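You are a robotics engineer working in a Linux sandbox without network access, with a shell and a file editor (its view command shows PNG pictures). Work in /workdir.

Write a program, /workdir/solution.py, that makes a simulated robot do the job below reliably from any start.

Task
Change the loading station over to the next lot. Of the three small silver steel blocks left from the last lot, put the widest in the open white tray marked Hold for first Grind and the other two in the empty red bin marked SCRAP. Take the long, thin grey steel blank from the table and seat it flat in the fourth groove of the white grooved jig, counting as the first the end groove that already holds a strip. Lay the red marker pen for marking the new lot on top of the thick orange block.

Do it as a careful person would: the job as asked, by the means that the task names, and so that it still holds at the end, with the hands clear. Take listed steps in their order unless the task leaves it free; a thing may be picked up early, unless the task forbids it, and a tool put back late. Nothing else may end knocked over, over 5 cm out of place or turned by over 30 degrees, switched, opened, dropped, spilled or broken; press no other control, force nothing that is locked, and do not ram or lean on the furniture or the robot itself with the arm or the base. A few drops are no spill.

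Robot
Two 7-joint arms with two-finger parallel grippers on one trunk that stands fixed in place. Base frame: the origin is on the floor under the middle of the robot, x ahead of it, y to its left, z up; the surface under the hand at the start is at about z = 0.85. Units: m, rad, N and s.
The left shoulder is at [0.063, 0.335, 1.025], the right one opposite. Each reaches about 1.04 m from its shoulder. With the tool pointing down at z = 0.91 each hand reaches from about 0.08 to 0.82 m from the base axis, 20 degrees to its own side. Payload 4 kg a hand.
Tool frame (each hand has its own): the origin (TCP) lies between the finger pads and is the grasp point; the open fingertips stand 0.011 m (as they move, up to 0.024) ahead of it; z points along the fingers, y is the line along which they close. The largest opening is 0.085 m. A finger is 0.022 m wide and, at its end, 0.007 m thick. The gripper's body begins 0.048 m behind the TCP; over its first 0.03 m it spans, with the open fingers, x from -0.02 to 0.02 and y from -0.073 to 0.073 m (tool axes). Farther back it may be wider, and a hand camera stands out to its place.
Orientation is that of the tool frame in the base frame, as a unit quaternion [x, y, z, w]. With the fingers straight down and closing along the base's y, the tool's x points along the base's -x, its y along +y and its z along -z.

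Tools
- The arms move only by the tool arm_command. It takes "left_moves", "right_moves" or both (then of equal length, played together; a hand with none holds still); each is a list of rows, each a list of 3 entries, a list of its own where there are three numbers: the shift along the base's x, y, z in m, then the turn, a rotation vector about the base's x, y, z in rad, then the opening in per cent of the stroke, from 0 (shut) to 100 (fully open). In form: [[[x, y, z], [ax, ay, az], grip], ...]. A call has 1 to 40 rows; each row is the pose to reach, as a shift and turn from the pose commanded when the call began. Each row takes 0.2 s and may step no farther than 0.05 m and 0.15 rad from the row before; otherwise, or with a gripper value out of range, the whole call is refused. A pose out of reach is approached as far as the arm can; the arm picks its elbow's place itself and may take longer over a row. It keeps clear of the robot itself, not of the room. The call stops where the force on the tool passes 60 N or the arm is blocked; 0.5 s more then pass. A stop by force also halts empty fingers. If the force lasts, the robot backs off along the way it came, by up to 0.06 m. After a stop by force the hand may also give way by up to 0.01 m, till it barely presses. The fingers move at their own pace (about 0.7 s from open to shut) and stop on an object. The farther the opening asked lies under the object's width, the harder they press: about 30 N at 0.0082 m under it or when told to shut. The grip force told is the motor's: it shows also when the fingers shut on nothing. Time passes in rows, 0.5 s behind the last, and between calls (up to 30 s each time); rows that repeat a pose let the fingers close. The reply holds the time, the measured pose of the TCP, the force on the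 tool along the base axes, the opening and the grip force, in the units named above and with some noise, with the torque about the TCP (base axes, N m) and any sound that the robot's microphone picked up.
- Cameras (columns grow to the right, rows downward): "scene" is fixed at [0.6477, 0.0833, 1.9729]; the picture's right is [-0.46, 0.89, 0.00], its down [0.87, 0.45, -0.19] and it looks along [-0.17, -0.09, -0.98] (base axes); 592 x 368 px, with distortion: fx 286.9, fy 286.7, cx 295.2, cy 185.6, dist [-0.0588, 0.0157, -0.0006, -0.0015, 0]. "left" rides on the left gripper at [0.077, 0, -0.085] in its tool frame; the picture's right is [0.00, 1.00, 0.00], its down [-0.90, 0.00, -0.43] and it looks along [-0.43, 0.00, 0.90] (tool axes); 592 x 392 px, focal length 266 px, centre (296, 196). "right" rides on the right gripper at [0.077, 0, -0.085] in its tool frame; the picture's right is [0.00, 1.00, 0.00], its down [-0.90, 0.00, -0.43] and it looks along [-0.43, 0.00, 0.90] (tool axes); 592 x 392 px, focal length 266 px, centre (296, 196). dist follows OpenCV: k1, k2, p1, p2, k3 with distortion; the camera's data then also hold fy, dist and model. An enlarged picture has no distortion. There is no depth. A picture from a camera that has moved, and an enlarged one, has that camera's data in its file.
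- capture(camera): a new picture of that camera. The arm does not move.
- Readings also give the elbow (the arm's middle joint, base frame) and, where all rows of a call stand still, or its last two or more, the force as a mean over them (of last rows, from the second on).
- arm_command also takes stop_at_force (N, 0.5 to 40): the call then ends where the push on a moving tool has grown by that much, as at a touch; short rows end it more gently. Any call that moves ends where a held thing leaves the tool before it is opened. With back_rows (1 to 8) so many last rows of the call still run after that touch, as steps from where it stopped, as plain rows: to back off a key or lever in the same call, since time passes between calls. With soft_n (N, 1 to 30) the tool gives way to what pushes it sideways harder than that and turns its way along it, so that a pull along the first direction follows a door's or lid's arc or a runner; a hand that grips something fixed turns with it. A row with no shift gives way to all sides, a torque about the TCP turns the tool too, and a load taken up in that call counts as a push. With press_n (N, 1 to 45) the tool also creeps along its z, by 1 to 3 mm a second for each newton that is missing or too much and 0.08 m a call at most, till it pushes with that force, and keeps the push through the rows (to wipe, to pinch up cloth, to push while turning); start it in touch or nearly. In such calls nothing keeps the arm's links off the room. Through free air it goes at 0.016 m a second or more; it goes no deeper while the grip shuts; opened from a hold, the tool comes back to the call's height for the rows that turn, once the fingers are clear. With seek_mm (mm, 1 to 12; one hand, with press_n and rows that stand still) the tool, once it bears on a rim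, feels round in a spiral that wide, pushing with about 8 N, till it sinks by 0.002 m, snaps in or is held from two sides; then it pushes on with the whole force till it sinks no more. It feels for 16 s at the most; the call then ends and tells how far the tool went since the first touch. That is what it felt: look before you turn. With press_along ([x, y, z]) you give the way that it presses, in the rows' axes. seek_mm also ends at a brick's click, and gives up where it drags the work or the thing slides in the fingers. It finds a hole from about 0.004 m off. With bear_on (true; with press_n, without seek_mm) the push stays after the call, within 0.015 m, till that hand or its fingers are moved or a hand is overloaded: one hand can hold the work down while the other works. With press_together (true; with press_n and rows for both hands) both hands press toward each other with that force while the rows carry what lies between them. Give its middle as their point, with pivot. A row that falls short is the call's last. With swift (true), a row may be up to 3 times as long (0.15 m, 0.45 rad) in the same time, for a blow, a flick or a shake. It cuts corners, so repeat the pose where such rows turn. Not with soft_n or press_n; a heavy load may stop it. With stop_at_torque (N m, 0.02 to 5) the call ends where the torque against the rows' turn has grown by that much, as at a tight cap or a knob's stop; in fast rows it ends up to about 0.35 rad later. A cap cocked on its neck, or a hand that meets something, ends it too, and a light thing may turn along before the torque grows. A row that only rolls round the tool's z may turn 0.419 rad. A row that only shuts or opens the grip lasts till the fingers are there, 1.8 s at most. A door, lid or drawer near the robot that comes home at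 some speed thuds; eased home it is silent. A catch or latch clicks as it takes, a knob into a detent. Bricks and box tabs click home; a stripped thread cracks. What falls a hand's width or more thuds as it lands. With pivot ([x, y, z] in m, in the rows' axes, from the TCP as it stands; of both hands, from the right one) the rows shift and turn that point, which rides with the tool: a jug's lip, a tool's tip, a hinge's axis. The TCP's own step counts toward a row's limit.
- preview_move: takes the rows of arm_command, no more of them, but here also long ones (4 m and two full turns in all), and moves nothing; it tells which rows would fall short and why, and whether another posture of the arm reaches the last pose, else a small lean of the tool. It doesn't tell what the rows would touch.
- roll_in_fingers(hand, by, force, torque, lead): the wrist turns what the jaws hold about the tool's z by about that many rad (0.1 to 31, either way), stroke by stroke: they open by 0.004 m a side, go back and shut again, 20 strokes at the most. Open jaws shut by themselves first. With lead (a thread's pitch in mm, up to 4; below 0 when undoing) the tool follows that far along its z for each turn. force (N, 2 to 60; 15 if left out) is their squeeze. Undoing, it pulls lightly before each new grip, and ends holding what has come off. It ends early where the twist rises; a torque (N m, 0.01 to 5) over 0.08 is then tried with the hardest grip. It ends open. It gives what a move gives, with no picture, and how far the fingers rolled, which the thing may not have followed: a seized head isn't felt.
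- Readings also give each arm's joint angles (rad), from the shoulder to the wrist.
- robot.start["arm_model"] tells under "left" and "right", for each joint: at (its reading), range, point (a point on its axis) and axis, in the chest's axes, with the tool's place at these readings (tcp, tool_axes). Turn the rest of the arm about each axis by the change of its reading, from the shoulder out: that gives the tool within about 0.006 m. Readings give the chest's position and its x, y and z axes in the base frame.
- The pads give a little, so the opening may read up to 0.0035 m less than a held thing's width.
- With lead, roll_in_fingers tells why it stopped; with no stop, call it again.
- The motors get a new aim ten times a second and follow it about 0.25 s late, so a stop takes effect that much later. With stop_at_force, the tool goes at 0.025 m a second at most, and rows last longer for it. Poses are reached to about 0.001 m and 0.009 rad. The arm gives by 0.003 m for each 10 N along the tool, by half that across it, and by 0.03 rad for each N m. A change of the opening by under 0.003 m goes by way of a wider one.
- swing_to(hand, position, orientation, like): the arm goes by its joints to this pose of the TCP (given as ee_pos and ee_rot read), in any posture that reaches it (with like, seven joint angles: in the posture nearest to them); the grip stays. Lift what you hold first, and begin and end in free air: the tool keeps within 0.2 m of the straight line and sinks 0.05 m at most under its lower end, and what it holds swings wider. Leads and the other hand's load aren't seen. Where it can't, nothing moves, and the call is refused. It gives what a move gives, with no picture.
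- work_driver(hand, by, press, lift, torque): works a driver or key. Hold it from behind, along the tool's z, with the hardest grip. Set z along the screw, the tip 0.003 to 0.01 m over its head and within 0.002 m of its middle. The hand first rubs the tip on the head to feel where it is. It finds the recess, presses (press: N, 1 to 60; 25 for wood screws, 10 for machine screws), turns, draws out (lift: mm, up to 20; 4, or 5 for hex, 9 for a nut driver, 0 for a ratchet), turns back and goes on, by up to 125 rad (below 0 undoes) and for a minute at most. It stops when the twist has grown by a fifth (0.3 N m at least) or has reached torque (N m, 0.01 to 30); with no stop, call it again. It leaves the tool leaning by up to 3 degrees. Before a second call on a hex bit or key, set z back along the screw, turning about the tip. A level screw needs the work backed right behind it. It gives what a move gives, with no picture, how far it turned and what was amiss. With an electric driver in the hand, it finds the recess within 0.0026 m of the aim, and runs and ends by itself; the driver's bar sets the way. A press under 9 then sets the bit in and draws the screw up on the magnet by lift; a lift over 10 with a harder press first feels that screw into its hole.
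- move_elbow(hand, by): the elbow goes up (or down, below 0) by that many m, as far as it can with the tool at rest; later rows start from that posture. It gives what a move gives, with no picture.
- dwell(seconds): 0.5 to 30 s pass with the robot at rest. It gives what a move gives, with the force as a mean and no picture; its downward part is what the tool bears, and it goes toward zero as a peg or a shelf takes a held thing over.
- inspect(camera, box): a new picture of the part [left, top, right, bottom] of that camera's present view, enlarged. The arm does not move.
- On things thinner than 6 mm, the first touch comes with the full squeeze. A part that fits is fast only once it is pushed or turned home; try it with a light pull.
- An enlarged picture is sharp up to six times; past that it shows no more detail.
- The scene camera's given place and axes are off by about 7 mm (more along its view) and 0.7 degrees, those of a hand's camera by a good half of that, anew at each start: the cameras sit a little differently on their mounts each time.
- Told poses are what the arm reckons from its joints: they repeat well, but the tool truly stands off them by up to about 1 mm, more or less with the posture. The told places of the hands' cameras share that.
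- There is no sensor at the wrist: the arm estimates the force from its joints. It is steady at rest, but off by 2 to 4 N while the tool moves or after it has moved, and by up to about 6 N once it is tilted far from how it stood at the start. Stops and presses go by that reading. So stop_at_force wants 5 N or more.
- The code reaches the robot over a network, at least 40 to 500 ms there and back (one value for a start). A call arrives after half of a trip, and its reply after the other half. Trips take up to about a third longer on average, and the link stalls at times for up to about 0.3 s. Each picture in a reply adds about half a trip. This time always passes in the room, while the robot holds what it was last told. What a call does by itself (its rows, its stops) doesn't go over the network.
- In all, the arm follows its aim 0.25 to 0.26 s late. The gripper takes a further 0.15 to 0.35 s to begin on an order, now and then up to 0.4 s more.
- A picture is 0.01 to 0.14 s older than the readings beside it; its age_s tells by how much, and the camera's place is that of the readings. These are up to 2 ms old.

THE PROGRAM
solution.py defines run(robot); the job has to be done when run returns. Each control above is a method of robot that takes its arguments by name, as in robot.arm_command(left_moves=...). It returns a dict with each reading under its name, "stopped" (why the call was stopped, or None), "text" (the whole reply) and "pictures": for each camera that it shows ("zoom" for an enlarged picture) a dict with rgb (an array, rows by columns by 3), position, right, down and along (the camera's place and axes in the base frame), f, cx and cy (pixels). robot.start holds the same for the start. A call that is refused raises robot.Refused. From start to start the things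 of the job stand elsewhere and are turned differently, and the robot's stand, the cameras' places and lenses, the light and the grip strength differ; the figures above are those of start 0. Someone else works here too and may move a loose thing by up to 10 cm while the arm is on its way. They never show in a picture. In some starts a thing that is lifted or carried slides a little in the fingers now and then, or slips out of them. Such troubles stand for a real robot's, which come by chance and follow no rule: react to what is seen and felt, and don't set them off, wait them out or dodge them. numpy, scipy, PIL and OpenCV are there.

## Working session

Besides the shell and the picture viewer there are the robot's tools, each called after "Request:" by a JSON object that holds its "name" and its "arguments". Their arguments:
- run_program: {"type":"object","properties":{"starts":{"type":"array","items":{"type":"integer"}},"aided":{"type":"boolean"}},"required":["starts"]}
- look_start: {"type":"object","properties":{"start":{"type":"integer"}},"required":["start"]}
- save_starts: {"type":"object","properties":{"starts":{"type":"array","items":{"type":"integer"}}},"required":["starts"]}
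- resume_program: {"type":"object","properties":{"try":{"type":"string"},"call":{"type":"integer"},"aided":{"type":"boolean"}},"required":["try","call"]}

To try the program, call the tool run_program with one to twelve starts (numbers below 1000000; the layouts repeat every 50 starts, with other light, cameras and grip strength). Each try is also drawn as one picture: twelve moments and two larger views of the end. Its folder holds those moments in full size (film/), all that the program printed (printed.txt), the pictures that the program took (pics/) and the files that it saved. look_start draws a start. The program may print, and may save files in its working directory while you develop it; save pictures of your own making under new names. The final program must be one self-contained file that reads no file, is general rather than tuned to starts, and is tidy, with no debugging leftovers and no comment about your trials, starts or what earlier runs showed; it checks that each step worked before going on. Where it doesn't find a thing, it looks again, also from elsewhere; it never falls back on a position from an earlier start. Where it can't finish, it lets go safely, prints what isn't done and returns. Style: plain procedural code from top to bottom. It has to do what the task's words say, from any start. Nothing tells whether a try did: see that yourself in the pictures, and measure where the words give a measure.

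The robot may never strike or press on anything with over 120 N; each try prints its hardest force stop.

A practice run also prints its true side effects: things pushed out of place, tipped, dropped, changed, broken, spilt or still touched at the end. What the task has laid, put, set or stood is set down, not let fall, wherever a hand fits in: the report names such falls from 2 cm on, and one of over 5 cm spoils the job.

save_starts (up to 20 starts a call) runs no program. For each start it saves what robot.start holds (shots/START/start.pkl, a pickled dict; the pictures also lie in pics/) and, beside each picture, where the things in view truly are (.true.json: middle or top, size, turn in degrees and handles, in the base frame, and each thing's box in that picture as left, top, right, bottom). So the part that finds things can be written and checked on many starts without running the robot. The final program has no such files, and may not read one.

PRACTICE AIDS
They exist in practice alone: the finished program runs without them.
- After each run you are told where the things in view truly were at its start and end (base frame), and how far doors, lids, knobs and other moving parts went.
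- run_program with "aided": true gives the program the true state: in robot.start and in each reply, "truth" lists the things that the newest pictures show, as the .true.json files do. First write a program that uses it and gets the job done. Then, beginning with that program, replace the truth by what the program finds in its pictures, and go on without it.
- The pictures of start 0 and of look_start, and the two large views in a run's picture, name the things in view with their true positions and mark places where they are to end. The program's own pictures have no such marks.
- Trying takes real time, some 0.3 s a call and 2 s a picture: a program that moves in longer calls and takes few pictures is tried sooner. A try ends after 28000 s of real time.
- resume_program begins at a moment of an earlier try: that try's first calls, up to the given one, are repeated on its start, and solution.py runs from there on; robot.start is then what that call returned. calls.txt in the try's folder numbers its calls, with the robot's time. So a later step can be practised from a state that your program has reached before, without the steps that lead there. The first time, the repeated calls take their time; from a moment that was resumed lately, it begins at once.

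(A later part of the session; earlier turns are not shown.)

```bash
cd /workdir; sed -n 100,165p runs/043_start35/say.txt | cut -c1-230; echo ......; grep -n -A22 "TAKE block 10" runs/043_start38/say.txt | cut -c1-230 | head -60
```

```text
#71 197.8 r move/travel/go_over 4r g100 [0.41, -0.198, 0.9829] F [0.4, 0.6, -0.9] gap 0.0852 0.1 j [0.1, 0.2, -0.3, 1.8, 0.1, 1.1, 0.7] 
#72 PIC 26 right look_closely:['block 10', 'block 5']
   seen ['block 10', 'block 5'] on table 0.9s: 0.81 block 5 [0.41, -0.2, 0.971] err -0.3,-0.4mm 0.6deg | 0.30 block 10 [0.303, -0.222, 1.576] err -402.0,46.6mm 89.3deg | 0.24 block 5 [0.4, -0.22, 1.195] err -22.2,-3.5mm 13.4deg
   TAKE block 5 table [ 0.41  -0.2    0.971] true [ 0.41  -0.2    0.96   0.85   0.859  0.   ]
#73 202.9 r move/travel/drag_clear 11r g0 [0.4035, -0.1964, 0.9135] F [1.3, -0.2, 0.1] gap 0.0 33.0 j [0.5, 0.3, -0.1, 2.1, 0.5, 0.7, -1.0] 
#74 204.3 r take/take/do_step 2r g0 [0.4035, -0.1965, 0.914] F [1.2, 0.2, -0.5] gap 0.0 32.2 j [0.5, 0.3, -0.1, 2.1, 0.5, 0.7, -1.0] 
#75 209.0 r <genexpr>/lower/drag_clear 18r g0 [0.4047, -0.1961, 0.8822] F [-0.3, 0.9, 0.3] gap 0.0 31.8 j [0.6, 0.3, -0.1, 2.1, 0.5, 0.6, -1.1] ['stopped in row 18 (right hand): the force on the tool changed by as mu']
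#76 212.0 r drag_clear/take/take 10r g0 [0.3877, -0.1839, 0.8757] F [8.5, -5.4, 14.0] gap 0.0 32.4 j [0.6, 0.3, -0.0, 2.2, 0.6, 0.6, -1.2] 
#77 213.8 r move/drag_clear/take 4r g0 [0.3831, -0.1821, 0.8944] F [-1.0, -0.2, -1.8] gap 0.0 32.1 j [0.6, 0.3, -0.1, 2.2, 0.5, 0.7, -1.1] 
   TROUBLE RuntimeError('the right hand did not get through: out of reach')
#78 215.2 r move/back_off/back_off 2r g0 [0.3829, -0.1821, 0.9148] F [1.1, 0.2, -1.3] gap 0.0 32.0 j [0.6, 0.2, -0.1, 2.1, 0.5, 0.7, -1.1] 
#79 218.5 r move/travel/go_over 9r g100 [0.6809, -0.2629, 1.0482] F [-0.4, -0.9, -1.6] gap 0.0852 0.1 j [0.1, 0.8, -0.1, 0.6, 0.1, 1.7, -0.1] 
#80 PIC 27 right look_closely:['bin']
   seen ['bin'] on table 0.7s: 0.97 bin [0.711, -0.262, 1.582] err -1.2,-0.6mm 0.6deg | 0.84 bin [0.71, -0.212, 4.72] err 49.3,0.2mm 0.4deg | 0.47 bin [0.612, -0.344, 3.149] err -82.7,98.3mm -89.6deg
#81 226.1 r move/travel/go_over 26r g100 [0.3937, -0.1877, 1.0541] F [1.2, -1.5, -0.5] gap 0.0852 0.1 j [-0.3, 0.2, -0.8, 1.7, 0.2, 1.3, 2.6] 
#82 PIC 28 right find:['block 10', 'block 5']
   seen ['marker'] on table 1.1s: 0.38 marker [0.483, 0.037, 1.193] err -117.9,1.7mm 1.4deg | 0.34 marker [0.558, 0.049, 5.543] err -78.2,-62.3mm 70.6deg | 0.33 marker [0.504, -0.424, 3.57] err -534.5,-197.2mm -42.4deg
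   seen ['block 10', 'block 5'] on table 2.0s: 0.58 block 10 [0.407, -0.199, 0.947] err -297.4,68.3mm 53.3deg | 0.40 block 5 [0.317, 0.061, 0.005] err 160.5,224.3mm -54.7deg | 0.26 block 5 [0.305, -0.316, 1.599] err -155.8,18.0mm 
#83 234.5 r move/travel/go_over 18r g100 [0.4073, -0.1986, 0.9826] F [0.0, 0.1, -0.9] gap 0.0852 0.2 j [0.0, 0.3, -0.4, 1.8, 0.1, 1.1, 0.5] 
#84 PIC 29 right look_closely:['block 10', 'block 5']
   seen ['block 10', 'block 5'] on table 0.9s: 0.73 block 10 [0.409, -0.198, 0.971] err -295.3,69.5mm 54.6deg | 0.25 block 5 [0.305, -0.225, 1.704] err -81.1,69.8mm 42.6deg | 0.22 block 5 [0.305, -0.144, 1.438] err -14.6,116.9mm 2
   TAKE block 10 table [ 0.409 -0.198  0.971] true [ 0.706 -0.262  0.017  0.854  0.863  0.   ]
#85 241.2 r move/travel/drag_clear 19r g0 [0.4034, -0.1938, 0.9142] F [0.3, -0.2, 0.5] gap 0.0 24.1 j [0.0, 0.3, -0.8, 2.1, 0.7, 0.9, 1.8] 
#86 242.5 r take/take/do_step 2r g0 [0.4034, -0.1933, 0.9141] F [0.9, -0.7, 0.2] gap 0.0 23.9 j [0.0, 0.4, -0.8, 2.1, 0.7, 0.9, 1.8] 
#87 247.1 r <genexpr>/lower/drag_clear 18r g0 [0.4044, -0.1937, 0.879] F [1.0, -1.0, 1.4] gap 0.0 23.6 j [0.1, 0.4, -0.7, 2.1, 0.8, 0.8, 1.7] 
#88 248.8 r move/drag_clear/take 4r g0 [0.4041, -0.1939, 0.9043] F [0.6, 0.7, -1.9] gap 0.0 24.0 j [0.0, 0.4, -0.7, 2.1, 0.8, 0.8, 1.8] 
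#89 255.7 r move/travel/go_over 28r g100 [0.6803, -0.2621, 1.0489] F [0.5, -0.5, 0.1] gap 0.0852 0.1 j [0.1, 0.8, -0.1, 0.6, 0.1, 1.7, -0.1] 
#90 PIC 30 right look_closely:['bin']
   seen ['bin'] on table 0.7s: 0.98 bin [0.71, -0.262, 1.581] err -1.1,-0.4mm 0.6deg | 0.73 bin [0.71, -0.212, 4.72] err 49.0,0.3mm 0.5deg | 0.48 bin [0.612, -0.344, 3.147] err -82.5,98.3mm -89.7deg
#91 263.2 r move/travel/go_over 26r g100 [0.4106, -0.1983, 1.0534] F [1.4, 0.6, -0.9] gap 0.0852 0.1 j [-0.4, 0.3, -0.9, 1.6, 0.2, 1.3, 2.5] 
#92 PIC 31 right find:['block 10', 'block 5']
   seen ['marker'] on table 1.0s: 0.40 marker [0.483, 0.038, 1.183] err -117.3,1.9mm 0.8deg | 0.37 marker [0.443, -0.37, 1.611] err -508.0,-120.4mm 25.3deg | 0.33 marker [0.557, 0.05, 5.563] err -77.6,-61.2mm 71.8deg
   seen ['block 10', 'block 5'] on table 2.1s: 0.46 block 10 [0.408, -0.199, 0.942] err -297.1,68.6mm 53.0deg | 0.34 block 10 [0.323, -0.094, 1.714] err -379.9,175.1mm -82.8deg | 0.32 block 5 [0.302, -0.339, 1.542] err -176.3,7.4m
#93 271.7 r move/travel/go_over 18r g100 [0.4077, -0.1989, 0.9829] F [1.4, -0.7, 0.6] gap 0.0852 0.0 j [-0.0, 0.3, -0.5, 1.8, 0.1, 1.1, 0.5] 
#94 PIC 32 right look_closely:['block 10', 'block 5']
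   seen ['block 10', 'block 5'] on table 0.9s: 0.77 block 10 [0.411, -0.198, 0.957] err -294.2,69.1mm 53.8deg | 0.27 block 5 [0.305, -0.144, 1.438] err -15.1,116.9mm 27.4deg | 0.19 block 5 [0.305, -0.18, 1.438] err -43.8,96.5mm 27
   TAKE block 10 table [ 0.411 -0.198  0.957] true [ 0.706 -0.262  0.017  0.854  0.863  0.   ]
#95 278.4 r move/travel/drag_clear 20r g0 [0.4042, -0.1935, 0.9134] F [0.4, -0.1, 0.5] gap 0.0 29.2 j [-0.0, 0.4, -0.8, 2.1, 0.7, 0.9, 1.8] 
#96 279.8 r take/take/do_step 2r g0 [0.4041, -0.1936, 0.9139] F [0.3, -0.4, -0.2] gap 0.0 29.2 j [-0.0, 0.4, -0.8, 2.1, 0.7, 0.9, 1.8] 
#97 284.4 r <genexpr>/lower/drag_clear 18r g0 [0.4056, -0.194, 0.8793] F [1.4, 1.0, -0.4] gap 0.0 29.2 j [0.0, 0.4, -0.7, 2.1, 0.8, 0.8, 1.7] 
#98 286.1 r move/drag_clear/take 4r g0 [0.4051, -0.194, 0.9039] F [0.5, 0.1, -1.6] gap 0.0 28.9 j [0.0, 0.4, -0.8, 2.1, 0.8, 0.9, 1.8] 
#99 293.1 r move/travel/go_over 28r g100 [0.681, -0.2621, 1.0486] F [-0.9, -0.1, -0.2] gap 0.0852 0.0 j [0.1, 0.9, -0.1, 0.5, 0.1, 1.7, -0.1] 
#100 PIC 33 right look_closely:['bin']
   seen ['bin'] on table 0.7s: 0.98 bin [0.71, -0.262, 1.581] err -1.1,-0.4mm 0.6deg | 0.82 bin [0.71, -0.212, 4.72] err 49.0,0.3mm 0.4deg | 0.48 bin [0.611, -0.344, 3.146] err -82.6,98.5mm -89.8deg
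#101 300.6 r move/travel/go_over 26r g100 [0.4111, -0.1987, 1.0538] F [1.6, 1.0, 0.2] gap 0.0852 0.0 j [-0.4, 0.3, -1.0, 1.6, 0.2, 1.3, 2.5] 
#102 PIC 34 right find:['block 10', 'block 5']
   seen ['marker'] on table 1.1s: 0.37 marker [0.443, -0.37, 1.584] err -508.7,-119.8mm 23.8deg | 0.35 marker [0.484, 0.037, 1.196] err -117.6,1.0mm 1.5deg | 0.33 marker [0.508, -0.419, 3.526] err -528.4,-199.2mm -45.0deg
   seen ['block 10', 'block 5'] on table 2.2s: 0.42 block 10 [0.409, -0.198, 0.971] err -296.3,69.4mm 54.6deg | 0.37 block 10 [0.323, -0.093, 1.728] err -379.8,175.2mm -82.0deg | 0.30 block 5 [0.306, -0.367, 1.599] err -196.1,-12.
#103 308.2 r move/travel/go_over 12r g100 [0.3226, -0.0927, 0.9835] F [0.6, -0.3, 1.2] gap 0.0852 0.1 j [0.2, 0.2, -0.7, 1.9, 0.2, 1.1, 0.8] 
#104 PIC 35 right look_closely:['block 10', 'block 5']
   seen ['block 10', 'block 5'] on table 1.0s: 0.43 block 5 [0.303, -0.119, 1.528] err 4.9,133.3mm 32.6deg | 0.31 block 5 [0.303, -0.156, 1.599] err -25.0,111.4mm 36.6deg | 0.31 block 5 [0.303, -0.14, 1.599] err -12.4,120.5mm 36.6
#105 311.3 r move/travel/go_over 2r g100 [0.3038, -0.119, 0.983] F [0.6, 0.1, -0.5] gap 0.0852 0.1 j [0.1, 0.2, -0.7, 1.9, 0.1, 1.1, 0.7] 
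#106 PIC 36 right look_closely:['block 10', 'block 5']
   seen ['block 10', 'block 5'] on table 1.1s: 0.29 block 5 [0.303, -0.147, 1.599] err -18.8,116.6mm 36.6deg | 0.28 block 10 [0.324, -0.087, 1.728] err -379.4,181.6mm -82.0deg | 0.21 block 5 [0.303, -0.181, 1.599] err -46.4,97.0mm
#107 314.6 r move/travel/go_over 2r g100 [0.3024, -0.1476, 0.9832] F [0.2, -0.4, -0.3] gap 0.0852 0.1 j [0.0, 0.1, -0.7, 2.0, 0.1, 1.1, 0.9] 
#108 PIC 37 right look_closely:['block 10', 'block 5']
   seen ['block 10', 'block 5'] on table 1.1s: 0.67 block 5 [0.403, -0.192, 0.961] err 1.9,8.7mm 0.1deg | 0.32 block 5 [0.302, -0.137, 1.599] err -10.5,123.1mm 36.6deg | 0.31 block 10 [0.323, -0.089, 1.718] err -379.6,180.0mm -82.
#109 318.9 r move/travel/go_over 6r g100 [0.3061, -0.3668, 0.983] F [1.2, 1.7, -0.5] gap 0.0852 0.1 j [-0.4, -0.1, -0.2, 2.1, -0.0, 1.1, 1.8] 
#110 PIC 38 right look_closely:['block 10', 'block 5']
   seen ['block 10', 'block 5'] on table 1.0s: 0.33 block 5 [0.302, -0.365, 1.514] err -197.8,-7.5mm 31.7deg | 0.29 block 5 [0.3, -0.426, 1.357] err -248.9,-40.8mm 22.7deg | 0.27 block 5 [0.302, -0.4, 1.599] err -226.1,-28.0mm 36.
#111 326.8 r move/travel/go_over 26r g100 [0.302, -0.3647, 0.983] F [1.4, 1.0, -0.4] gap 0.0852 0.0 j [-0.5, -0.1, -0.3, 2.1, -0.0, 1.1, -1.4] 
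#112 PIC 39 right look_closely:['block 10', 'block 5']
   seen ['block 10', 'block 5'] on table 1.1s: 0.32 block 5 [0.301, -0.288, 1.599] err -135.3,37.7mm 36.6deg | 0.22 block 5 [0.301, -0.304, 1.428] err -148.0,28.7mm 26.8deg
#113 330.0 r move/travel/go_over 2r g100 [0.2998, -0.2878, 0.9828] F [0.9, 2.2, 0.2] gap 0.0852 0.0 j [-0.5, -0.1, -0.6, 2.1, -0.0, 1.1, -1.6] 
#114 PIC 40 right look_closely:['block 10', 'block 5']
   seen ['block 10', 'block 5'] on table 1.1s: 0.30 block 5 [0.301, -0.222, 1.599] err -81.1,75.0mm 36.6deg | 0.26 block 5 [0.302, -0.269, 1.656] err -118.7,47.2mm 39.9deg | 0.25 block 5 [0.301, -0.238, 1.614] err -93.9,65.7mm 37.
......
71:   TAKE block 10 table [ 0.415 -0.24   1.871] true [ 0.415 -0.24   1.868  0.85   0.859  0.   ]
72-#52 124.6 r move/travel/drag_clear 5r g0 [0.4083, -0.2383, 0.9132] F [0.1, -0.8, 0.5] gap 0.0 20.9 j [0.6, 0.2, 0.2, 2.2, 0.3, 0.5, 1.3] 
73-#53 125.6 r take/take/do_step 2r g0 [0.4083, -0.2385, 0.913] F [0.2, -0.6, 0.2] gap 0.0 20.1 j [0.6, 0.2, 0.2, 2.2, 0.3, 0.5, 1.3] 
74-#54 129.6 r <genexpr>/lower/drag_clear 17r g0 [0.4082, -0.2387, 0.8845] F [-0.6, -0.7, -0.3] gap 0.0 21.1 j [0.6, 0.2, 0.2, 2.3, 0.3, 0.4, 1.2] ['stopped in row 17 (right hand): the force on the tool changed by as mu']
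75-#55 135.2 r drag_clear/take/take 25r g0 [0.3468, -0.2218, 0.8752] F [9.6, -2.7, 14.3] gap 0.0 20.6 j [0.9, 0.2, 0.3, 2.4, 0.5, 0.3, 0.9] 
76-#56 136.6 r move/drag_clear/take 4r g0 [0.3404, -0.2239, 0.8933] F [-0.1, -0.5, -2.0] gap 0.0 20.6 j [0.8, 0.1, 0.3, 2.4, 0.4, 0.5, 0.9] 
77-   TROUBLE RuntimeError('the right hand did not get through: out of reach')
78-#57 137.6 r move/back_off/back_off 2r g0 [0.3402, -0.2235, 0.9127] F [0.0, -0.4, -1.3] gap 0.0 20.7 j [0.8, 0.1, 0.3, 2.4, 0.4, 0.6, 1.0] 
79-#58 141.8 r move/travel/go_over 17r g100 [0.6801, -0.2123, 1.0497] F [0.2, -0.2, -0.5] gap 0.0852 0.0 j [0.3, 0.9, 0.6, 0.5, -0.4, 1.8, -0.1] 
80-   MOVED block 10 [ 0.415 -0.24   1.868] [ 0.406 -0.235  1.868]
81-#59 PIC 22 right look_closely:['bin']
82-   seen ['bin'] on table 0.8s: 0.98 bin [0.71, -0.212, 1.568] err -1.4,-0.2mm -0.2deg | 0.54 bin [0.712, -0.28, 7.872] err -69.0,-1.7mm 1.0deg | 0.53 bin [0.71, -0.116, 4.712] err 95.3,-0.4mm 0.0deg
83-#60 148.6 r move/travel/go_over 26r g100 [0.3539, -0.2238, 1.0538] F [0.5, -0.8, -0.9] gap 0.0852 0.0 j [0.4, 0.0, 0.0, 1.8, -0.0, 1.3, 2.8] 
84-#61 PIC 23 right find:['block 10', 'block 5']
85-   seen ['marker'] on table 1.2s: 0.00 marker [0.432, -0.321, 1.384] err -242.0,476.4mm -75.7deg | 0.00 marker [0.414, -0.364, 4.294] err -244.1,522.7mm -89.0deg | 0.00 marker [0.309, -0.466, 0.681] err -192.3,659.9mm 64.0deg
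86-   seen ['block 10', 'block 5'] on table 2.0s: 0.74 block 10 [0.407, -0.235, 1.856] err 0.1,-0.9mm -0.6deg | 0.70 block 5 [0.404, -0.178, 0.343] err 0.8,-0.3mm -0.4deg | 0.24 block 5 [0.297, -0.207, 1.395] err -110.0,9.0mm 59.9
87-#62 154.7 r move/travel/go_over 12r g100 [0.4073, -0.2349, 0.9828] F [-0.7, 0.2, 0.5] gap 0.0852 0.0 j [0.4, 0.2, 0.2, 1.9, -0.0, 1.1, 1.6] 
88-#63 PIC 24 right look_closely:['block 10', 'block 5']
89-   seen ['block 10', 'block 5'] on table 0.9s: 0.85 block 10 [0.407, -0.235, 1.871] err -0.3,-0.8mm 0.2deg | 0.55 block 5 [0.404, -0.178, 0.381] err 0.4,-0.5mm 1.8deg | 0.38 block 5 [0.42, -0.172, 0.309] err 17.5,-0.4mm -2.3deg
90:   TAKE block 10 table [ 0.407 -0.235  1.871] true [ 0.406 -0.235  1.868  0.85   0.86  90.   ]
91-#64 159.6 r move/travel/pick_up 16r g55 [0.3966, -0.2378, 0.9057] F [0.3, 0.2, 0.2] gap 0.0472 0.0 j [0.5, 0.2, 0.3, 2.2, -0.1, 0.6, 0.2] 
92-#65 160.6 r take/take/do_step 2r g55 [0.3966, -0.2379, 0.9062] F [-0.1, 0.2, 0.2] gap 0.0472 0.2 j [0.5, 0.2, 0.3, 2.2, -0.1, 0.6, 0.2] 
93-#66 161.4 r move/pick_up/take 1r g55 [0.3965, -0.2377, 0.9052] F [0.2, 0.0, 0.5] gap 0.0472 0.1 j [0.5, 0.2, 0.3, 2.2, -0.1, 0.6, 0.2] 
94-#67 164.8 r <genexpr>/lower/pick_up 14r g55 [0.397, -0.2386, 0.878] F [1.4, -0.8, 0.2] gap 0.0472 0.1 j [0.5, 0.2, 0.3, 2.3, -0.2, 0.5, 0.3] 
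95-#68 166.7 r take/take/do_step 2r g0 [0.3971, -0.2389, 0.8779] F [1.5, -0.8, -0.6] gap 0.0348 26.2 j [0.5, 0.2, 0.3, 2.3, -0.2, 0.5, 0.3] 
96-#69 168.1 r move/pick_up/take 4r g0 [0.3966, -0.2388, 0.9029] F [1.3, -0.7, -1.2] gap 0.0348 26.2 j [0.5, 0.2, 0.3, 2.2, -0.1, 0.5, 0.2] 
97-#70 172.4 r move/travel/bring 11r g0 [0.6856, -0.2128, 1.0222] F [0.0, 1.1, -1.4] gap 0.0348 25.8 j [0.3, 0.8, 0.4, 0.9, -0.3, 1.5, -0.0] 
98-#71 PIC 25 right bring:bin
99-   seen ['bin'] on table 0.9s: 0.90 bin [0.71, -0.212, 7.85] err -1.4,-0.4mm -0.2deg | 0.81 bin [0.711, -0.159, 4.714] err 51.8,-0.6mm 0.1deg | 0.52 bin [0.611, -0.112, 0.001] err 98.8,99.1mm -90.0deg
100-   RESULT still_there True
101-#72 174.4 r move/set_down/put_in 1r g0 [0.7149, -0.2129, 1.014] F [1.1, 1.0, -1.8] gap 0.0348 25.9 j [0.3, 0.8, 0.4, 0.7, -0.3, 1.5, -0.1] 
102-#73 180.2 r <genexpr>/lower/set_down 25r g0 [0.7155, -0.2131, 0.8916] F [0.9, -0.1, -0.6] gap 0.0348 25.8 j [0.3, 0.9, 0.4, 1.0, -0.3, 1.2, 0.0] 
103-#74 182.4 r <genexpr>/lower/set_down 13r g0 [0.7157, -0.2132, 0.8878] F [1.3, -0.2, 1.2] gap 0.0348 25.7 j [0.3, 0.9, 0.4, 1.0, -0.3, 1.2, 0.0] ['stopped in row 8 (right hand): the force on the tool changed by as muc']
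104-#75 183.8 r set_down/put_in/g 2r g50 [0.7158, -0.2128, 0.8876] F [0.9, -0.1, 1.8] gap 0.0432 0.0 j [0.3, 0.9, 0.4, 1.0, -0.3, 1.2, 0.0] 
105-#76 184.8 r move/set_down/put_in 2r g50 [0.7158, -0.2136, 0.9006] F [1.5, -0.4, -1.6] gap 0.0432 0.0 j [0.3, 0.9, 0.4, 1.0, -0.3, 1.2, -0.0] 
106-#77 186.0 r move/set_down/put_in 3r g50 [0.715, -0.2126, 1.0139] F [1.1, 0.5, -0.9] gap 0.0432 0.1 j [0.3, 0.8, 0.4, 0.7, -0.3, 1.5, -0.1] 
107-#78 PIC 26 right put_in:bin
108-   seen ['bin'] on table 0.8s: 0.83 bin [0.71, -0.213, 7.852] err -1.5,-0.4mm -0.1deg | 0.56 bin [0.71, -0.159, 4.716] err 52.3,-0.0mm 0.2deg | 0.47 bin [0.605, -0.112, 3.146] err 98.9,105.4mm -89.7deg
109-   RESULT still_there True
110-   RESULT put_in True
111-   STEP ['block 10', 'block 5'] done
112-#79 192.8 r move/travel/go_over 26r g100 [0.3767, -0.1753, 1.0545] F [1.0, 0.3, -0.3] gap 0.0852 0.1 j [0.2, 0.1, -0.3, 1.7, 0.0, 1.3, 2.7] 
```

```bash
cd /workdir; cat p_vision.py p_fit.py; cat old/v7/p_job.py | sed -n '/^def plan_drag/,/^def first_plan/p'; cat t21.py
```

```text
# ---------------------------------------------------------------- pictures

def unit(vectors):
    return vectors / np.linalg.norm(vectors, axis=-1, keepdims=True)


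def wrapped(angle, near, period=2 * np.pi):
    return near + (angle - near + period / 2) % period - period / 2


def place(pose, points):
    """Points of a thing's own frame in the base frame; pose is (x, y, yaw)."""
    c, s = np.cos(pose[2]), np.sin(pose[2])
    return np.asarray(points, float) @ [[c, s, 0], [-s, c, 0], [0, 0, 1]] + [pose[0], pose[1], 0]


def local(pose, points):
    """Where points of the base frame lie in a thing's own frame (x and y)."""
    c, s = np.cos(pose[2]), np.sin(pose[2])
    return (np.asarray(points, float)[..., :2] - pose[:2]) @ [[c, -s], [s, c]]


def relative(frame, pose):
    """A pose in a thing's own frame, with its ends not told apart."""
    return np.r_[local(frame, pose), wrapped(pose[2] - frame[2], 0, np.pi)]


def alike(pose, other, distance, turn):
    difference = relative(pose, other)
    return np.linalg.norm(difference[:2]) < distance and abs(difference[2]) < turn


def mounted(view, mount):
    """The view with its told place corrected by a shift and a turn in the camera's axes."""
    position, axes = view["told"]
    return {**view, "position": position + axes @ mount[:3],
            "axes": axes @ Rotation.from_rotvec(mount[3:]).as_matrix()}


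def make_view(picture, mount):
    axes = np.column_stack([picture["right"], picture["down"], picture["along"]])
    rgb = picture["rgb"].astype(np.float32)
    return mounted({"rgb": cv2.GaussianBlur(rgb, (0, 0), 0.8), "free": np.ones(rgb.shape[:2], np.uint8),
                    "grey": np.log(rgb @ np.float32([0.2, 0.5, 0.3]) + 20),
                    "told": (np.array(picture["position"]), Rotation.from_matrix(axes).as_matrix()),
                    "f": picture["f"], "centre": np.array([picture["cx"], picture["cy"]])}, mount)


def project(view, points):
    rays = (np.asarray(points, float) - view["position"]) @ view["axes"]
    return view["centre"] + view["f"] * rays[..., :2] / np.maximum(rays[..., 2:], 1e-3)


def masked(view, bodies):
    """The view without what these bodies, given by their corners, cover."""
    free = view["free"].copy()
    for corners in bodies:
        cv2.fillConvexPoly(free, cv2.convexHull(np.int32(project(view, corners).clip(-2e4, 2e4))), 0)
    return {**view, "free": free}


def sample(image, pixels):
    flat = (pixels - 0.5).astype(np.float32).reshape(len(pixels), -1, 2)
    values = cv2.remap(image, flat, None, cv2.INTER_LINEAR, borderMode=cv2.BORDER_REPLICATE)
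    return values.reshape(pixels.shape[:-1] + image.shape[2:])


def in_view(view, pixels, border):
    inside = (pixels > border).all(-1) & (pixels < np.array(view["free"].shape[::-1]) - border).all(-1)
    return inside & (sample(view["free"], pixels) > 0).reshape(inside.shape)


def difference(view, pose, earlier, earlier_pose, z):
    """The view, less the brightness that an earlier one showed on the same points of a thing's top."""
    pixels = np.dstack(np.indices(view["free"].shape)[::-1]) + 0.5
    rays = np.insert((pixels - view["centre"]) / view["f"], 2, 1, axis=2) @ view["axes"].T
    points = view["position"] + rays * (z - view["position"][2]) / np.minimum(rays[..., 2:], -0.01)
    pixels = project(earlier, place(earlier_pose, np.insert(local(pose, points), 2, z, axis=2)))
    before = sample(earlier["grey"], pixels)
    change = view["grey"] - before - np.median(view["grey"] - before)
    slack = 0.02 + 0.3 * cv2.morphologyEx(before, cv2.MORPH_GRADIENT, np.ones((3, 3)))
    return {**view, "grey": change - np.clip(change, -slack, slack), "free": view["free"] & in_view(earlier, pixels, 1)}


def ramp(values, low, high):
    return np.clip((values - low) / (high - low), 0, 1)


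def colours(rgb):
    """How well each pixel fits the colours that the things are told apart by."""
    r, g, b = np.moveaxis(rgb, -1, 0)
    top = np.maximum(np.maximum(r, g), b) + 5
    saturation = 1 - (np.minimum(np.minimum(r, g), b) + 5) / top
    redness, yellowness = (r - g) / top, (g - b) / top
    return {"plain": ramp(saturation, 0.36, 0.24) * ramp(top, 45, 80),
            "warm": ramp(redness, 0.2, 0.35),
            "red": ramp(redness, 0.35, 0.5) * ramp(yellowness, 0.085, 0.045),
            "orange": ramp(redness, 0.3, 0.45) * ramp(yellowness, 0.03, 0.07) * ramp(top, 110, 150)}


def colour_along(view, layer, points):
    return colours(sample(view["rgb"], project(view, points)))[layer]


def search(view, shapes, centre, half, base=TABLE, count=8):
    """Matches shapes of one kind to the picture, seen from above, where they stand at the base height.

    A shape's parts are rectangles, each of which should show an edge or a colour.
    Gives the best separate matches round the centre as (score, name, pose)."""
    kind, half = SHAPES[shapes[0]], np.asarray(half)
    cell, margin = kind["cell"], max(kind["size"]) / 2 + 0.02
    corner = np.asarray(centre[:2]) - half - margin
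    xs, ys = (corner[i] + np.arange(0, 2 * (half[i] + margin), cell / 2) for i in (0, 1))
    pixels = project(view, np.stack(np.broadcast_arrays(xs[None], ys[:, None], base + kind["level"]), -1))
    seen = in_view(view, pixels, 1)
    if seen.sum() * cell ** 2 / 4 < kind["size"][0] * kind["size"][1] / 2:
        return []
    left, top, width, height = cv2.boundingRect(seen.astype(np.uint8))
    crop = np.s_[top:top + height // 2 * 2, left:left + width // 2 * 2]
    corner = np.array([xs[left], ys[top]]) + cell / 4
    size = np.array([width // 2, height // 2])
    rgb, grey, seen = (cv2.resize(image, size, interpolation=cv2.INTER_AREA) for image in (
        sample(view["rgb"], pixels[crop]), sample(view["grey"], pixels[crop]), np.float32(seen[crop])))
    sharp = cv2.GaussianBlur(grey, (0, 0), 0.6) - cv2.GaussianBlur(grey, (0, 0), 2.5)
    slope = np.hypot(*np.gradient(sharp))
    noise = 0.004 + 0.8 * np.quantile(slope[seen > 0.9], 0.35)
    maps = {**colours(rgb), "calm": 1 / (1 + (cv2.blur(slope, (3, 3)) / (2.5 * noise)) ** 2)}
    needed = {part[0] for name in shapes for part in SHAPES[name]["parts"]}
    hidden = np.float32(0 if shapes[0] in STEEL else 0.3)
    maps = {name: maps[name] * seen + max(hidden, 0.4 if name == "calm" else 0.15) * (1 - seen)
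            for name in needed & set(maps)}

    found = []
    for yaw in np.radians(np.arange(0, kind["period"], kind["step"])):
        turn = np.array([[np.cos(yaw), -np.sin(yaw)], [np.sin(yaw), np.cos(yaw)]])
        extent = np.int32(abs(turn.T) @ size)
        warp = np.c_[turn, size / 2 - turn @ extent / 2]
        turned = {name: cv2.warpAffine(image, warp, extent, flags=cv2.INTER_LINEAR | cv2.WARP_INVERSE_MAP)
                  for name, image in {**maps, "sharp": sharp, "seen": seen}.items()}
        shown = turned["seen"] > 0.9
        for name, dx, dy, run, across in (("side", 0, 1, (9, 1), (3, 1)), ("end", 1, 0, (1, 5), (1, 3))):
            if name in needed:
                edge = cv2.blur(cv2.Sobel(turned["sharp"], -1, dx, dy, ksize=1, scale=0.5), run) ** 2
                askew = cv2.blur(cv2.Sobel(turned["sharp"], -1, dy, dx, ksize=1, scale=0.5) ** 2, run)
                edge /= cv2.dilate(edge, np.ones(across), iterations=3) + askew + (2 * noise) ** 2
                turned[name] = np.where(shown, cv2.dilate(edge, np.ones(across)), hidden)
                turned["no " + name] = 1 - turned[name]
            if name + " rim" in needed:
                ridge = -cv2.blur(cv2.Sobel(turned["sharp"], -1, 2 * dx, 2 * dy, ksize=1), run)
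                ridge = cv2.dilate(np.maximum(ridge, 0), np.ones(across))
                turned[name + " rim"] = np.where(shown, ridge / (ridge + 2 * noise), hidden)
        pad = int(margin / cell) + 2
        logs = {}
        for name in shapes:
            total = np.zeros(extent[::-1], np.float32)
            for layer, u, v, length, breadth in SHAPES[name]["parts"]:
                window = (int(length / cell / 2) * 2 + 1, int(breadth / cell / 2) * 2 + 1)
                if (layer, window) not in logs:
                    mean = np.pad(cv2.blur(turned[layer], window), pad)
                    logs[layer, window] = np.log(np.maximum(mean, 0) + 0.03)
                column, row = pad + round(u / cell), pad + round(v / cell)
                total += logs[layer, window][row:row + extent[1], column:column + extent[0]]
            total /= len(SHAPES[name]["parts"])
            peaks = (total == cv2.dilate(total, np.ones((9, 9)))) & (total > np.log(max(0.3, hidden + 0.06)))
            for row, column in np.argwhere(peaks):
                at = corner + cell * (warp @ [column, row, 1])
                if (abs(at - centre[:2]) <= half).all():
                    found.append((float(np.exp(total[row, column])), name, np.r_[at, yaw]))
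    return best_apart(found, kind["apart"], count)


def best_apart(matches, apart, count):
    kept = []
    for match in sorted(matches, key=lambda match: -match[0]):
        if all(np.linalg.norm(match[2][:2] - other[2][:2]) > apart for other in kept):
            kept.append(match)
        if len(kept) == count:
            break
    return kept


def outline(view, name, pose, base):
    """Points on a thing's edges in its own frame, each with a second point just ahead of it."""
    shape = SHAPES[name]
    if "corners" in shape:
        corners = np.array(shape["corners"])
        pixels = project(view, place(pose, corners) + [0, 0, base])
        hull = corners[cv2.convexHull(np.float32(pixels), clockwise=True, returnPoints=False)[:, 0]]
        edges = [edge for edge in zip(hull, np.roll(hull, -1, axis=0)) if min(edge[0][2], edge[1][2]) >= shape["above"]]
    else:
        edges = np.array(shape["edges"])
    points, ahead = [], []
    for start, end in edges:
        length = np.linalg.norm(end - start)
        count = int(np.clip(length / 0.004, 4, 30))
        points.append(start + (end - start) * (np.arange(count)[:, None] + 0.5) / count + [0, 0, base])
        ahead.append(points[-1] + (end - start) * 0.001 / length)
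    return np.vstack(points), np.vstack(ahead)


def trace(view, name, pose, base, reach):
    """Looks for the thing's edges within reach of where the pose puts them."""
    shape = SHAPES[name]
    image = colours(view["rgb"])[shape["layer"]] if "layer" in shape else view["grey"]
    points, ahead = outline(view, name, pose, base)
    pixels = project(view, place(pose, points))
    along = unit(project(view, place(pose, ahead)) - pixels)
    normal = along[:, ::-1] * [1, -1]
    scale = view["f"] / np.maximum((place(pose, points) - view["position"]) @ view["axes"][:, 2], 0.05)
    span = max(reach * np.median(scale), 1.5)
    offsets = np.arange(-np.ceil(span) - 3, np.ceil(span) + 3.1, 0.25)
    profiles = sample(image, pixels[:, None, None] + normal[:, None, None] * offsets[:, None, None]
                      + along[:, None, None] * np.arange(-3, 4)[:, None]).mean(2)
    slopes = 4 * gaussian_filter1d(profiles, 3, axis=1, order=1)
    slopes = slopes * shape["sign"] if "sign" in shape else abs(slopes)
    peaks = (slopes >= np.roll(slopes, 1, 1)) & (slopes > np.roll(slopes, -1, 1)) & (abs(offsets) <= span)
    best = (slopes * peaks * np.exp(-(offsets / span) ** 2)).argmax(1).clip(1, len(offsets) - 2)
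    rows = np.arange(len(best))
    before, peak, after = (slopes[rows, best + k] for k in (-1, 0, 1))
    offset = offsets[best] + 0.125 * (before - after) / np.minimum(before - 2 * peak + after, -1e-9)
    shown = in_view(view, pixels, 4)
    strong = peak > (0.05 if "layer" in shape else 0.012)
    found = shown & peaks[rows, best] & strong
    return {"points": points[found], "pixels": (pixels + normal * offset[:, None])[found],
            "normal": normal[found], "scale": scale[found], "shown": shown.sum(), "count": len(shown)}


def misfit(view, pose, edges):
    """How far each traced edge point lies from the model's edge."""
    shift = project(view, place(pose, edges["points"])) - edges["pixels"]
    return (shift * edges["normal"]).sum(1) / edges["scale"]


def fit(view, name, pose, base=TABLE, reaches=None):
    """Moves the pose till the model's edges lie on the picture's. Also gives the share that does."""
    for reach in reaches or SHAPES[name]["reach"]:
        edges, start = trace(view, name, pose, base, reach), pose
        if len(edges["points"]) < 8:
            return pose, 0.0
        pose = least_squares(lambda p: np.r_[misfit(view, p, edges), (p - start) * [0.05, 0.05, 0.002]] / reach,
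                             start, loss="cauchy", f_scale=0.3, x_scale=[0.001, 0.001, 0.01], max_nfev=20).x
    close = abs(misfit(view, pose, edges)) < np.maximum(reach / 2, 0.6 / edges["scale"])
    return pose, close.sum() / max(edges["shown"], 0.6 * edges["count"])


def sharpness(view, pose, z, axis, run, offsets):
    """How sharp an edge runs along one of a thing's axes, over the run, at each of the offsets from that axis."""
    pieces = int((run[1] - run[0]) / 0.012) + 1
    along, across = np.meshgrid(np.linspace(*run, 12 * pieces), offsets, indexing="ij")
    points = np.dstack([along, across][::1 - 2 * axis] + [np.full(along.shape, z)])
    grey = sample(view["grey"], project(view, place(pose, points))).reshape(pieces, 12, -1).mean(1)
    slopes = 4 * abs(gaussian_filter1d(grey, 3, order=1) - gaussian_filter1d(grey, 10, order=1))
    return np.exp(np.log(slopes + 0.01).mean(0)) - 0.01


def opposite_edges(view, pose, levels, axis, run, gap, reach):
    """Finds the two edges of a bar that lie a gap apart: gives their merit, middle and strengths, and the noise."""
    step = np.linalg.norm([*pose[:2], levels[0]] - view["position"]) / view["f"] / 4
    half, free = round(gap / 2 / step), int(reach / step) + 1
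    offsets = step * np.arange(-half - free - 24, half + free + 25)
    top, foot = (sharpness(view, pose, z, axis, run, offsets) for z in levels)
    camera = local(pose, view["position"])[1 - axis]
    middles = np.arange(half + 24, len(offsets) - half - 24)
    strengths = [maximum_filter1d(np.hypot(top, 0.7 * foot) if side * camera > gap / 2 + 0.02 else abs(top), 3)
                 [middles + side * half] for side in (-1, 1)]
    noise = np.quantile(top, 0.25) + 0.0005
    merit = gaussian_filter1d(np.log(strengths[0] + noise) + np.log(strengths[1] + noise), 1)
    best = merit.argmax()
    return merit[best], offsets[middles[best]], sorted(strength[best] for strength in strengths), noise


def fit_bar(view, names, pose, base, reach=0.008):
    """Fits the likeliest of some steel bars of one length near the pose. Gives (score, name, pose)."""
    length, _, height = SHAPES[names[0]]["size"]
    levels, end = (base + height, base), length / 2
    for turns in np.outer([0.002, 0.0005], np.arange(-4, 5)) / length:
        (_, shift, sides, noise), name, yaw = max(
            ((opposite_edges(view, pose + [0, 0, turn], levels, 0, (0.003 - end, end - 0.003),
                             SHAPES[name]["size"][1], reach), name, pose[2] + turn)
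             for turn in turns for name in names), key=lambda option: option[0][0])
        pose = np.r_[place([*pose[:2], yaw], [0, shift, 0])[:2], yaw]
        half = SHAPES[name]["size"][1] / 2
        _, shift, ends, _ = opposite_edges(view, pose, levels, 1, (0.001 - half, half - 0.001), length, reach)
        pose, reach = np.r_[place(pose, [shift, 0, 0])[:2], yaw], 0.003
    offsets = np.arange(-0.02, 0.02, np.linalg.norm([*pose[:2], base] - view["position"]) / view["f"] / 4)
    beyond = [sharpness(view, pose, levels[0], 0, run, offsets) for run in (
        (end + 0.008, end + 0.016), (-end - 0.016, -end - 0.008))]
    runs_on = max(min(edge[abs(offsets - y) < 0.0015].max() for y in (-half, half)) for edge in beyond)
    doubt = 3 * noise + 0.03 * sides[1]
    middle = place(pose, np.linspace([0.003 - end, 0, levels[0]], [end - 0.003, 0, levels[0]], 30))
    grey = colour_along(view, "plain", middle).mean()
    return grey * np.sqrt(sides[0] / (sides[0] + doubt + runs_on) * ends[0] / (ends[0] + doubt)), name, pose


def fit_leaning(view, pose):
    """Follows a blank up from its lower end. Gives a score, its pose and its slope."""
    length, width, height = SHAPES["blank"]["size"]
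    foot = place(pose, [-length / 2, 0, TABLE])
    camera = view["position"] - foot

    def follow(slope, turn):
        yaw = pose[2] + turn + np.arctan(local(pose, view["position"])[1] / camera[2] * np.tan(slope))
        axes = Rotation.from_euler("ZY", [yaw, -slope]).as_matrix()
        level = {**view, "position": camera @ axes, "axes": axes.T @ view["axes"]}
        return *opposite_edges(level, np.zeros(3), (height, 0), 0, (0.003, length - 0.012), width, 0.003), level, yaw

    slope, turn = 0.3, 0.0
    for rise, swing in ((0.1, 0.008), (0.04, 0.003), (0.02, 0.001)):
        turn = max(turn + swing * np.arange(-8, 9), key=lambda turn: follow(slope, turn)[0])
        slope = max(slope + rise * np.arange(-4, 5), key=lambda slope: follow(slope, turn)[0])
    _, shift, sides, noise, level, yaw = follow(slope, turn)
    grey = colour_along(level, "plain", np.linspace([0.003, shift, height], [length - 0.012, shift, height], 30)).mean()
    pose = np.r_[place([*foot[:2], yaw], [length / 2, shift, 0])[:2], yaw]
    return grey * sides[0] / (sides[0] + 3 * noise + 0.03 * sides[1]), pose, slope


def across_channel(view, jig):
    """The pose of a blank that bridges the jig's red cross channel, or None."""
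    (length, width, height), step = SHAPES["blank"]["size"], 0.00025
    along, across = np.meshgrid(np.linspace(-0.007, 0.007, 8), np.arange(-0.16, 0.055, step))
    levels, bridges = [GROOVE_FLOOR + height] * 2, []
    for slope in np.arange(-0.8, 0.81, 0.02):
        pixels = project(view, place(jig, np.dstack([along, across + slope * along, 0 * along + levels[0]])))
        red, green, _ = np.moveaxis(sample(view["rgb"], pixels), -1, 0)
        rise = gaussian_filter1d(((red - green) / (red + 5)).mean(1), 2, order=1) * in_view(view, pixels, 1).all(1)
        half = round(width / 2 * np.hypot(1, slope) / step)
        merit = np.sqrt(np.maximum(-rise[:-2 * half], 0) * np.maximum(rise[2 * half:], 0))
        bridges.append((merit.max(), across[merit.argmax() + half, 0], np.arctan(slope)))
    merit, y, turn = max(bridges)
    if merit < 0.015:
        return None
    pose = max((np.r_[place(jig, [0, y, 0])[:2], jig[2] + turn + more] for more in np.arange(-0.08, 0.081, 0.004)),
               key=lambda pose: opposite_edges(view, pose, levels, 0, (-0.06, 0.06), width, 0.0003)[0])
    shift = opposite_edges(view, pose, levels, 1, (0.002 - width / 2, width / 2 - 0.002), length, 0.03)[1]
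    return np.r_[place(pose, [shift, 0, 0])[:2], pose[2]]


def detect(view, names, centre, half, base=TABLE, count=8):
    """The best matches for things of one kind near the centre, as (score, name, pose)."""
    matches = []
    for score, name, pose in search(view, names, centre, half, base, count):
        if name in STEEL:
            sharp, name, pose = fit_bar(view, names, pose, base)
            matches.append((sharp * np.sqrt(score), name, pose))
            continue
        for flip in (0, np.pi) if name == "bin" else (0,):
            fitted, share = fit(view, name, pose + [0, 0, flip], base)
            matches.append((np.sqrt(share * score), name, fitted))
    return best_apart(matches, SHAPES[names[0]]["apart"], count)


def calibrate(views, poses):
    """Fits the camera's true place on its mount, and the jig's pose, to views of the jig.

    Also gives the share of the jig's edges that then lie where they should."""
    def errors(values):
        misses = np.concatenate([misfit(mounted(view, values[:6]), values[6:], edges)
                                 for view, edges in zip(views, traced)]) / (0.3 * reach)
        return np.r_[np.sign(misses) * np.sqrt(np.log1p(misses ** 2)), 4 * values[:6] / MOUNT_ERROR]

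    values = np.r_[np.zeros(6), poses[0]]
    for reach in (0.012, 0.008, 0.004, 0.002, 0.001):
        traced = [trace(view, "jig", pose, TABLE, reach) for view, pose in zip(views, poses)]
        values = least_squares(errors, values, x_scale=0.001, max_nfev=30).x
        views, poses = [mounted(view, values[:6]) for view in views], [values[6:]] * len(views)
    return values[:6], values[6:], min(fit(view, "jig", values[6:], reaches=[0.001])[1] for view in views)
def plan_drag(cell, hand, name, pose, surface):
    """Two stances between which shut fingers draw a thing to where they can grasp it; None if there are none."""
    (length, width, height), points = SHAPES[name]["size"], hand_points(0)
    body = np.array([(x, y, 0) for x in np.linspace(-0.5, 0.5, 15) * length for y in (-width / 2, width / 2)])
    for distance in (0.025, 0.045, 0.07):
        for way in map(heading, pose[2] + np.arange(8) * np.pi / 4):
            goal, shift = pose + np.r_[distance * way, 0], np.r_[distance * way, 0, 0, 0, 0]
            lying = np.r_[pose[:2], SURFACES[surface] + height, pose[2], 0, 0]
            room = clearance([lying] + path_through([lying, lying + shift], 0.01), body, boxes(cell, [name]))
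            if (room.min() < min(room[0], 0) - 0.001 or room[-1] < 0.008
                    or not all(lies_within(cell, surface, point) for point in place(goal, body))):
                continue
            options = [(np.r_[ahead_of(lying, part * length, 0, CORNER * tilt)[:3], yaw, tilt * way],
                        0.04 * tilt + 0.03 * abs(part))
                       for part in (0, -0.35, 0.35) for yaw in pose[2] + np.arange(8) * np.pi / 4
                       for tilt in (0, 0.15, 0.3)]
            stance = best_stance(cell, hand, options, points, 0.002, [name])
            if (stance is not None and best_stance(cell, hand, [(stance + shift, 0)], points, 0.002, [name]) is not None
                    and plan_grasp(cell, hand, name, goal, surface)):
                return stance, stance + shift
    return None


def first_plan(plan, cell, hands, *thing):
import numpy as np,time,sys,pickle
from solution import *
from multiprocessing import Pool
np.set_printoptions(linewidth=250,suppress=True,precision=3)
R=pickle.load(open('layouts.pkl','rb')); K=sorted(R)
def one(seed):
    rng=np.random.default_rng(seed); T=R[K[seed%len(K)]]
    jig=np.r_[T['jig'][:2],0]; th={k:T[k][:3].copy() for k in LARGE}; th['jig']=jig
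    for k in ('block 20','block 10','block 5','blank','marker'):
        if k in T: th[k]=T[k][:3].copy()
    cell={'station':jig,'things':th,'put':[]}
    for h in SIDE: cell[h]={'stance':np.array([.38,SIDE[h]*.65,1.06,SIDE[h]*2,0,0]),'short of':[],'gap':.085}
    order=['block 20','block 10','block 5','blank','marker']; name=order[rng.integers(5)]
    home=th.get(name,jig+[-.17,0,0])
    for k in order[:order.index(name)+1]: th.pop(k,None)
    L,W,H=SHAPES[name]['size']; body=np.array([(x,y,0) for x in np.linspace(-.5,.5,25)*L for y in (-W/2,W/2)])
    for k in range(3000):
        p=np.r_[home[:2]+rng.uniform(0,.1)*heading(rng.uniform(0,6.3)),home[2]+rng.uniform(-.6,.6)]
        room=clearance([np.r_[p[:2],TABLE+H,p[2],0,0]],body,boxes(cell))[0]
        if 0.001<room<0.025 and lies_within(cell,'table',p) and not lies_within(cell,'tray',p): break
    else: return None
    t=time.time()
    r='grasp' if first_plan(plan_grasp,cell,SIDE,name,p,'table') else 'drag' if first_plan(plan_drag,cell,SIDE,name,p,'table') else 'none'
    if r=='none': print(seed,name,jig,p-jig,round(room,4),{k:(v-jig).round(3).tolist() for k,v in th.items() if k!='jig' and np.linalg.norm(v[:2]-p[:2])<.2},flush=True)
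    return name,r,time.time()-t
if __name__=='__main__':
    with Pool(2) as p: O=[o for o in p.map(one,range(int(sys.argv[1]))) if o]
    from collections import Counter
    print(sorted(Counter(o[:2] for o in O).items()),max(o[2] for o in O))
```

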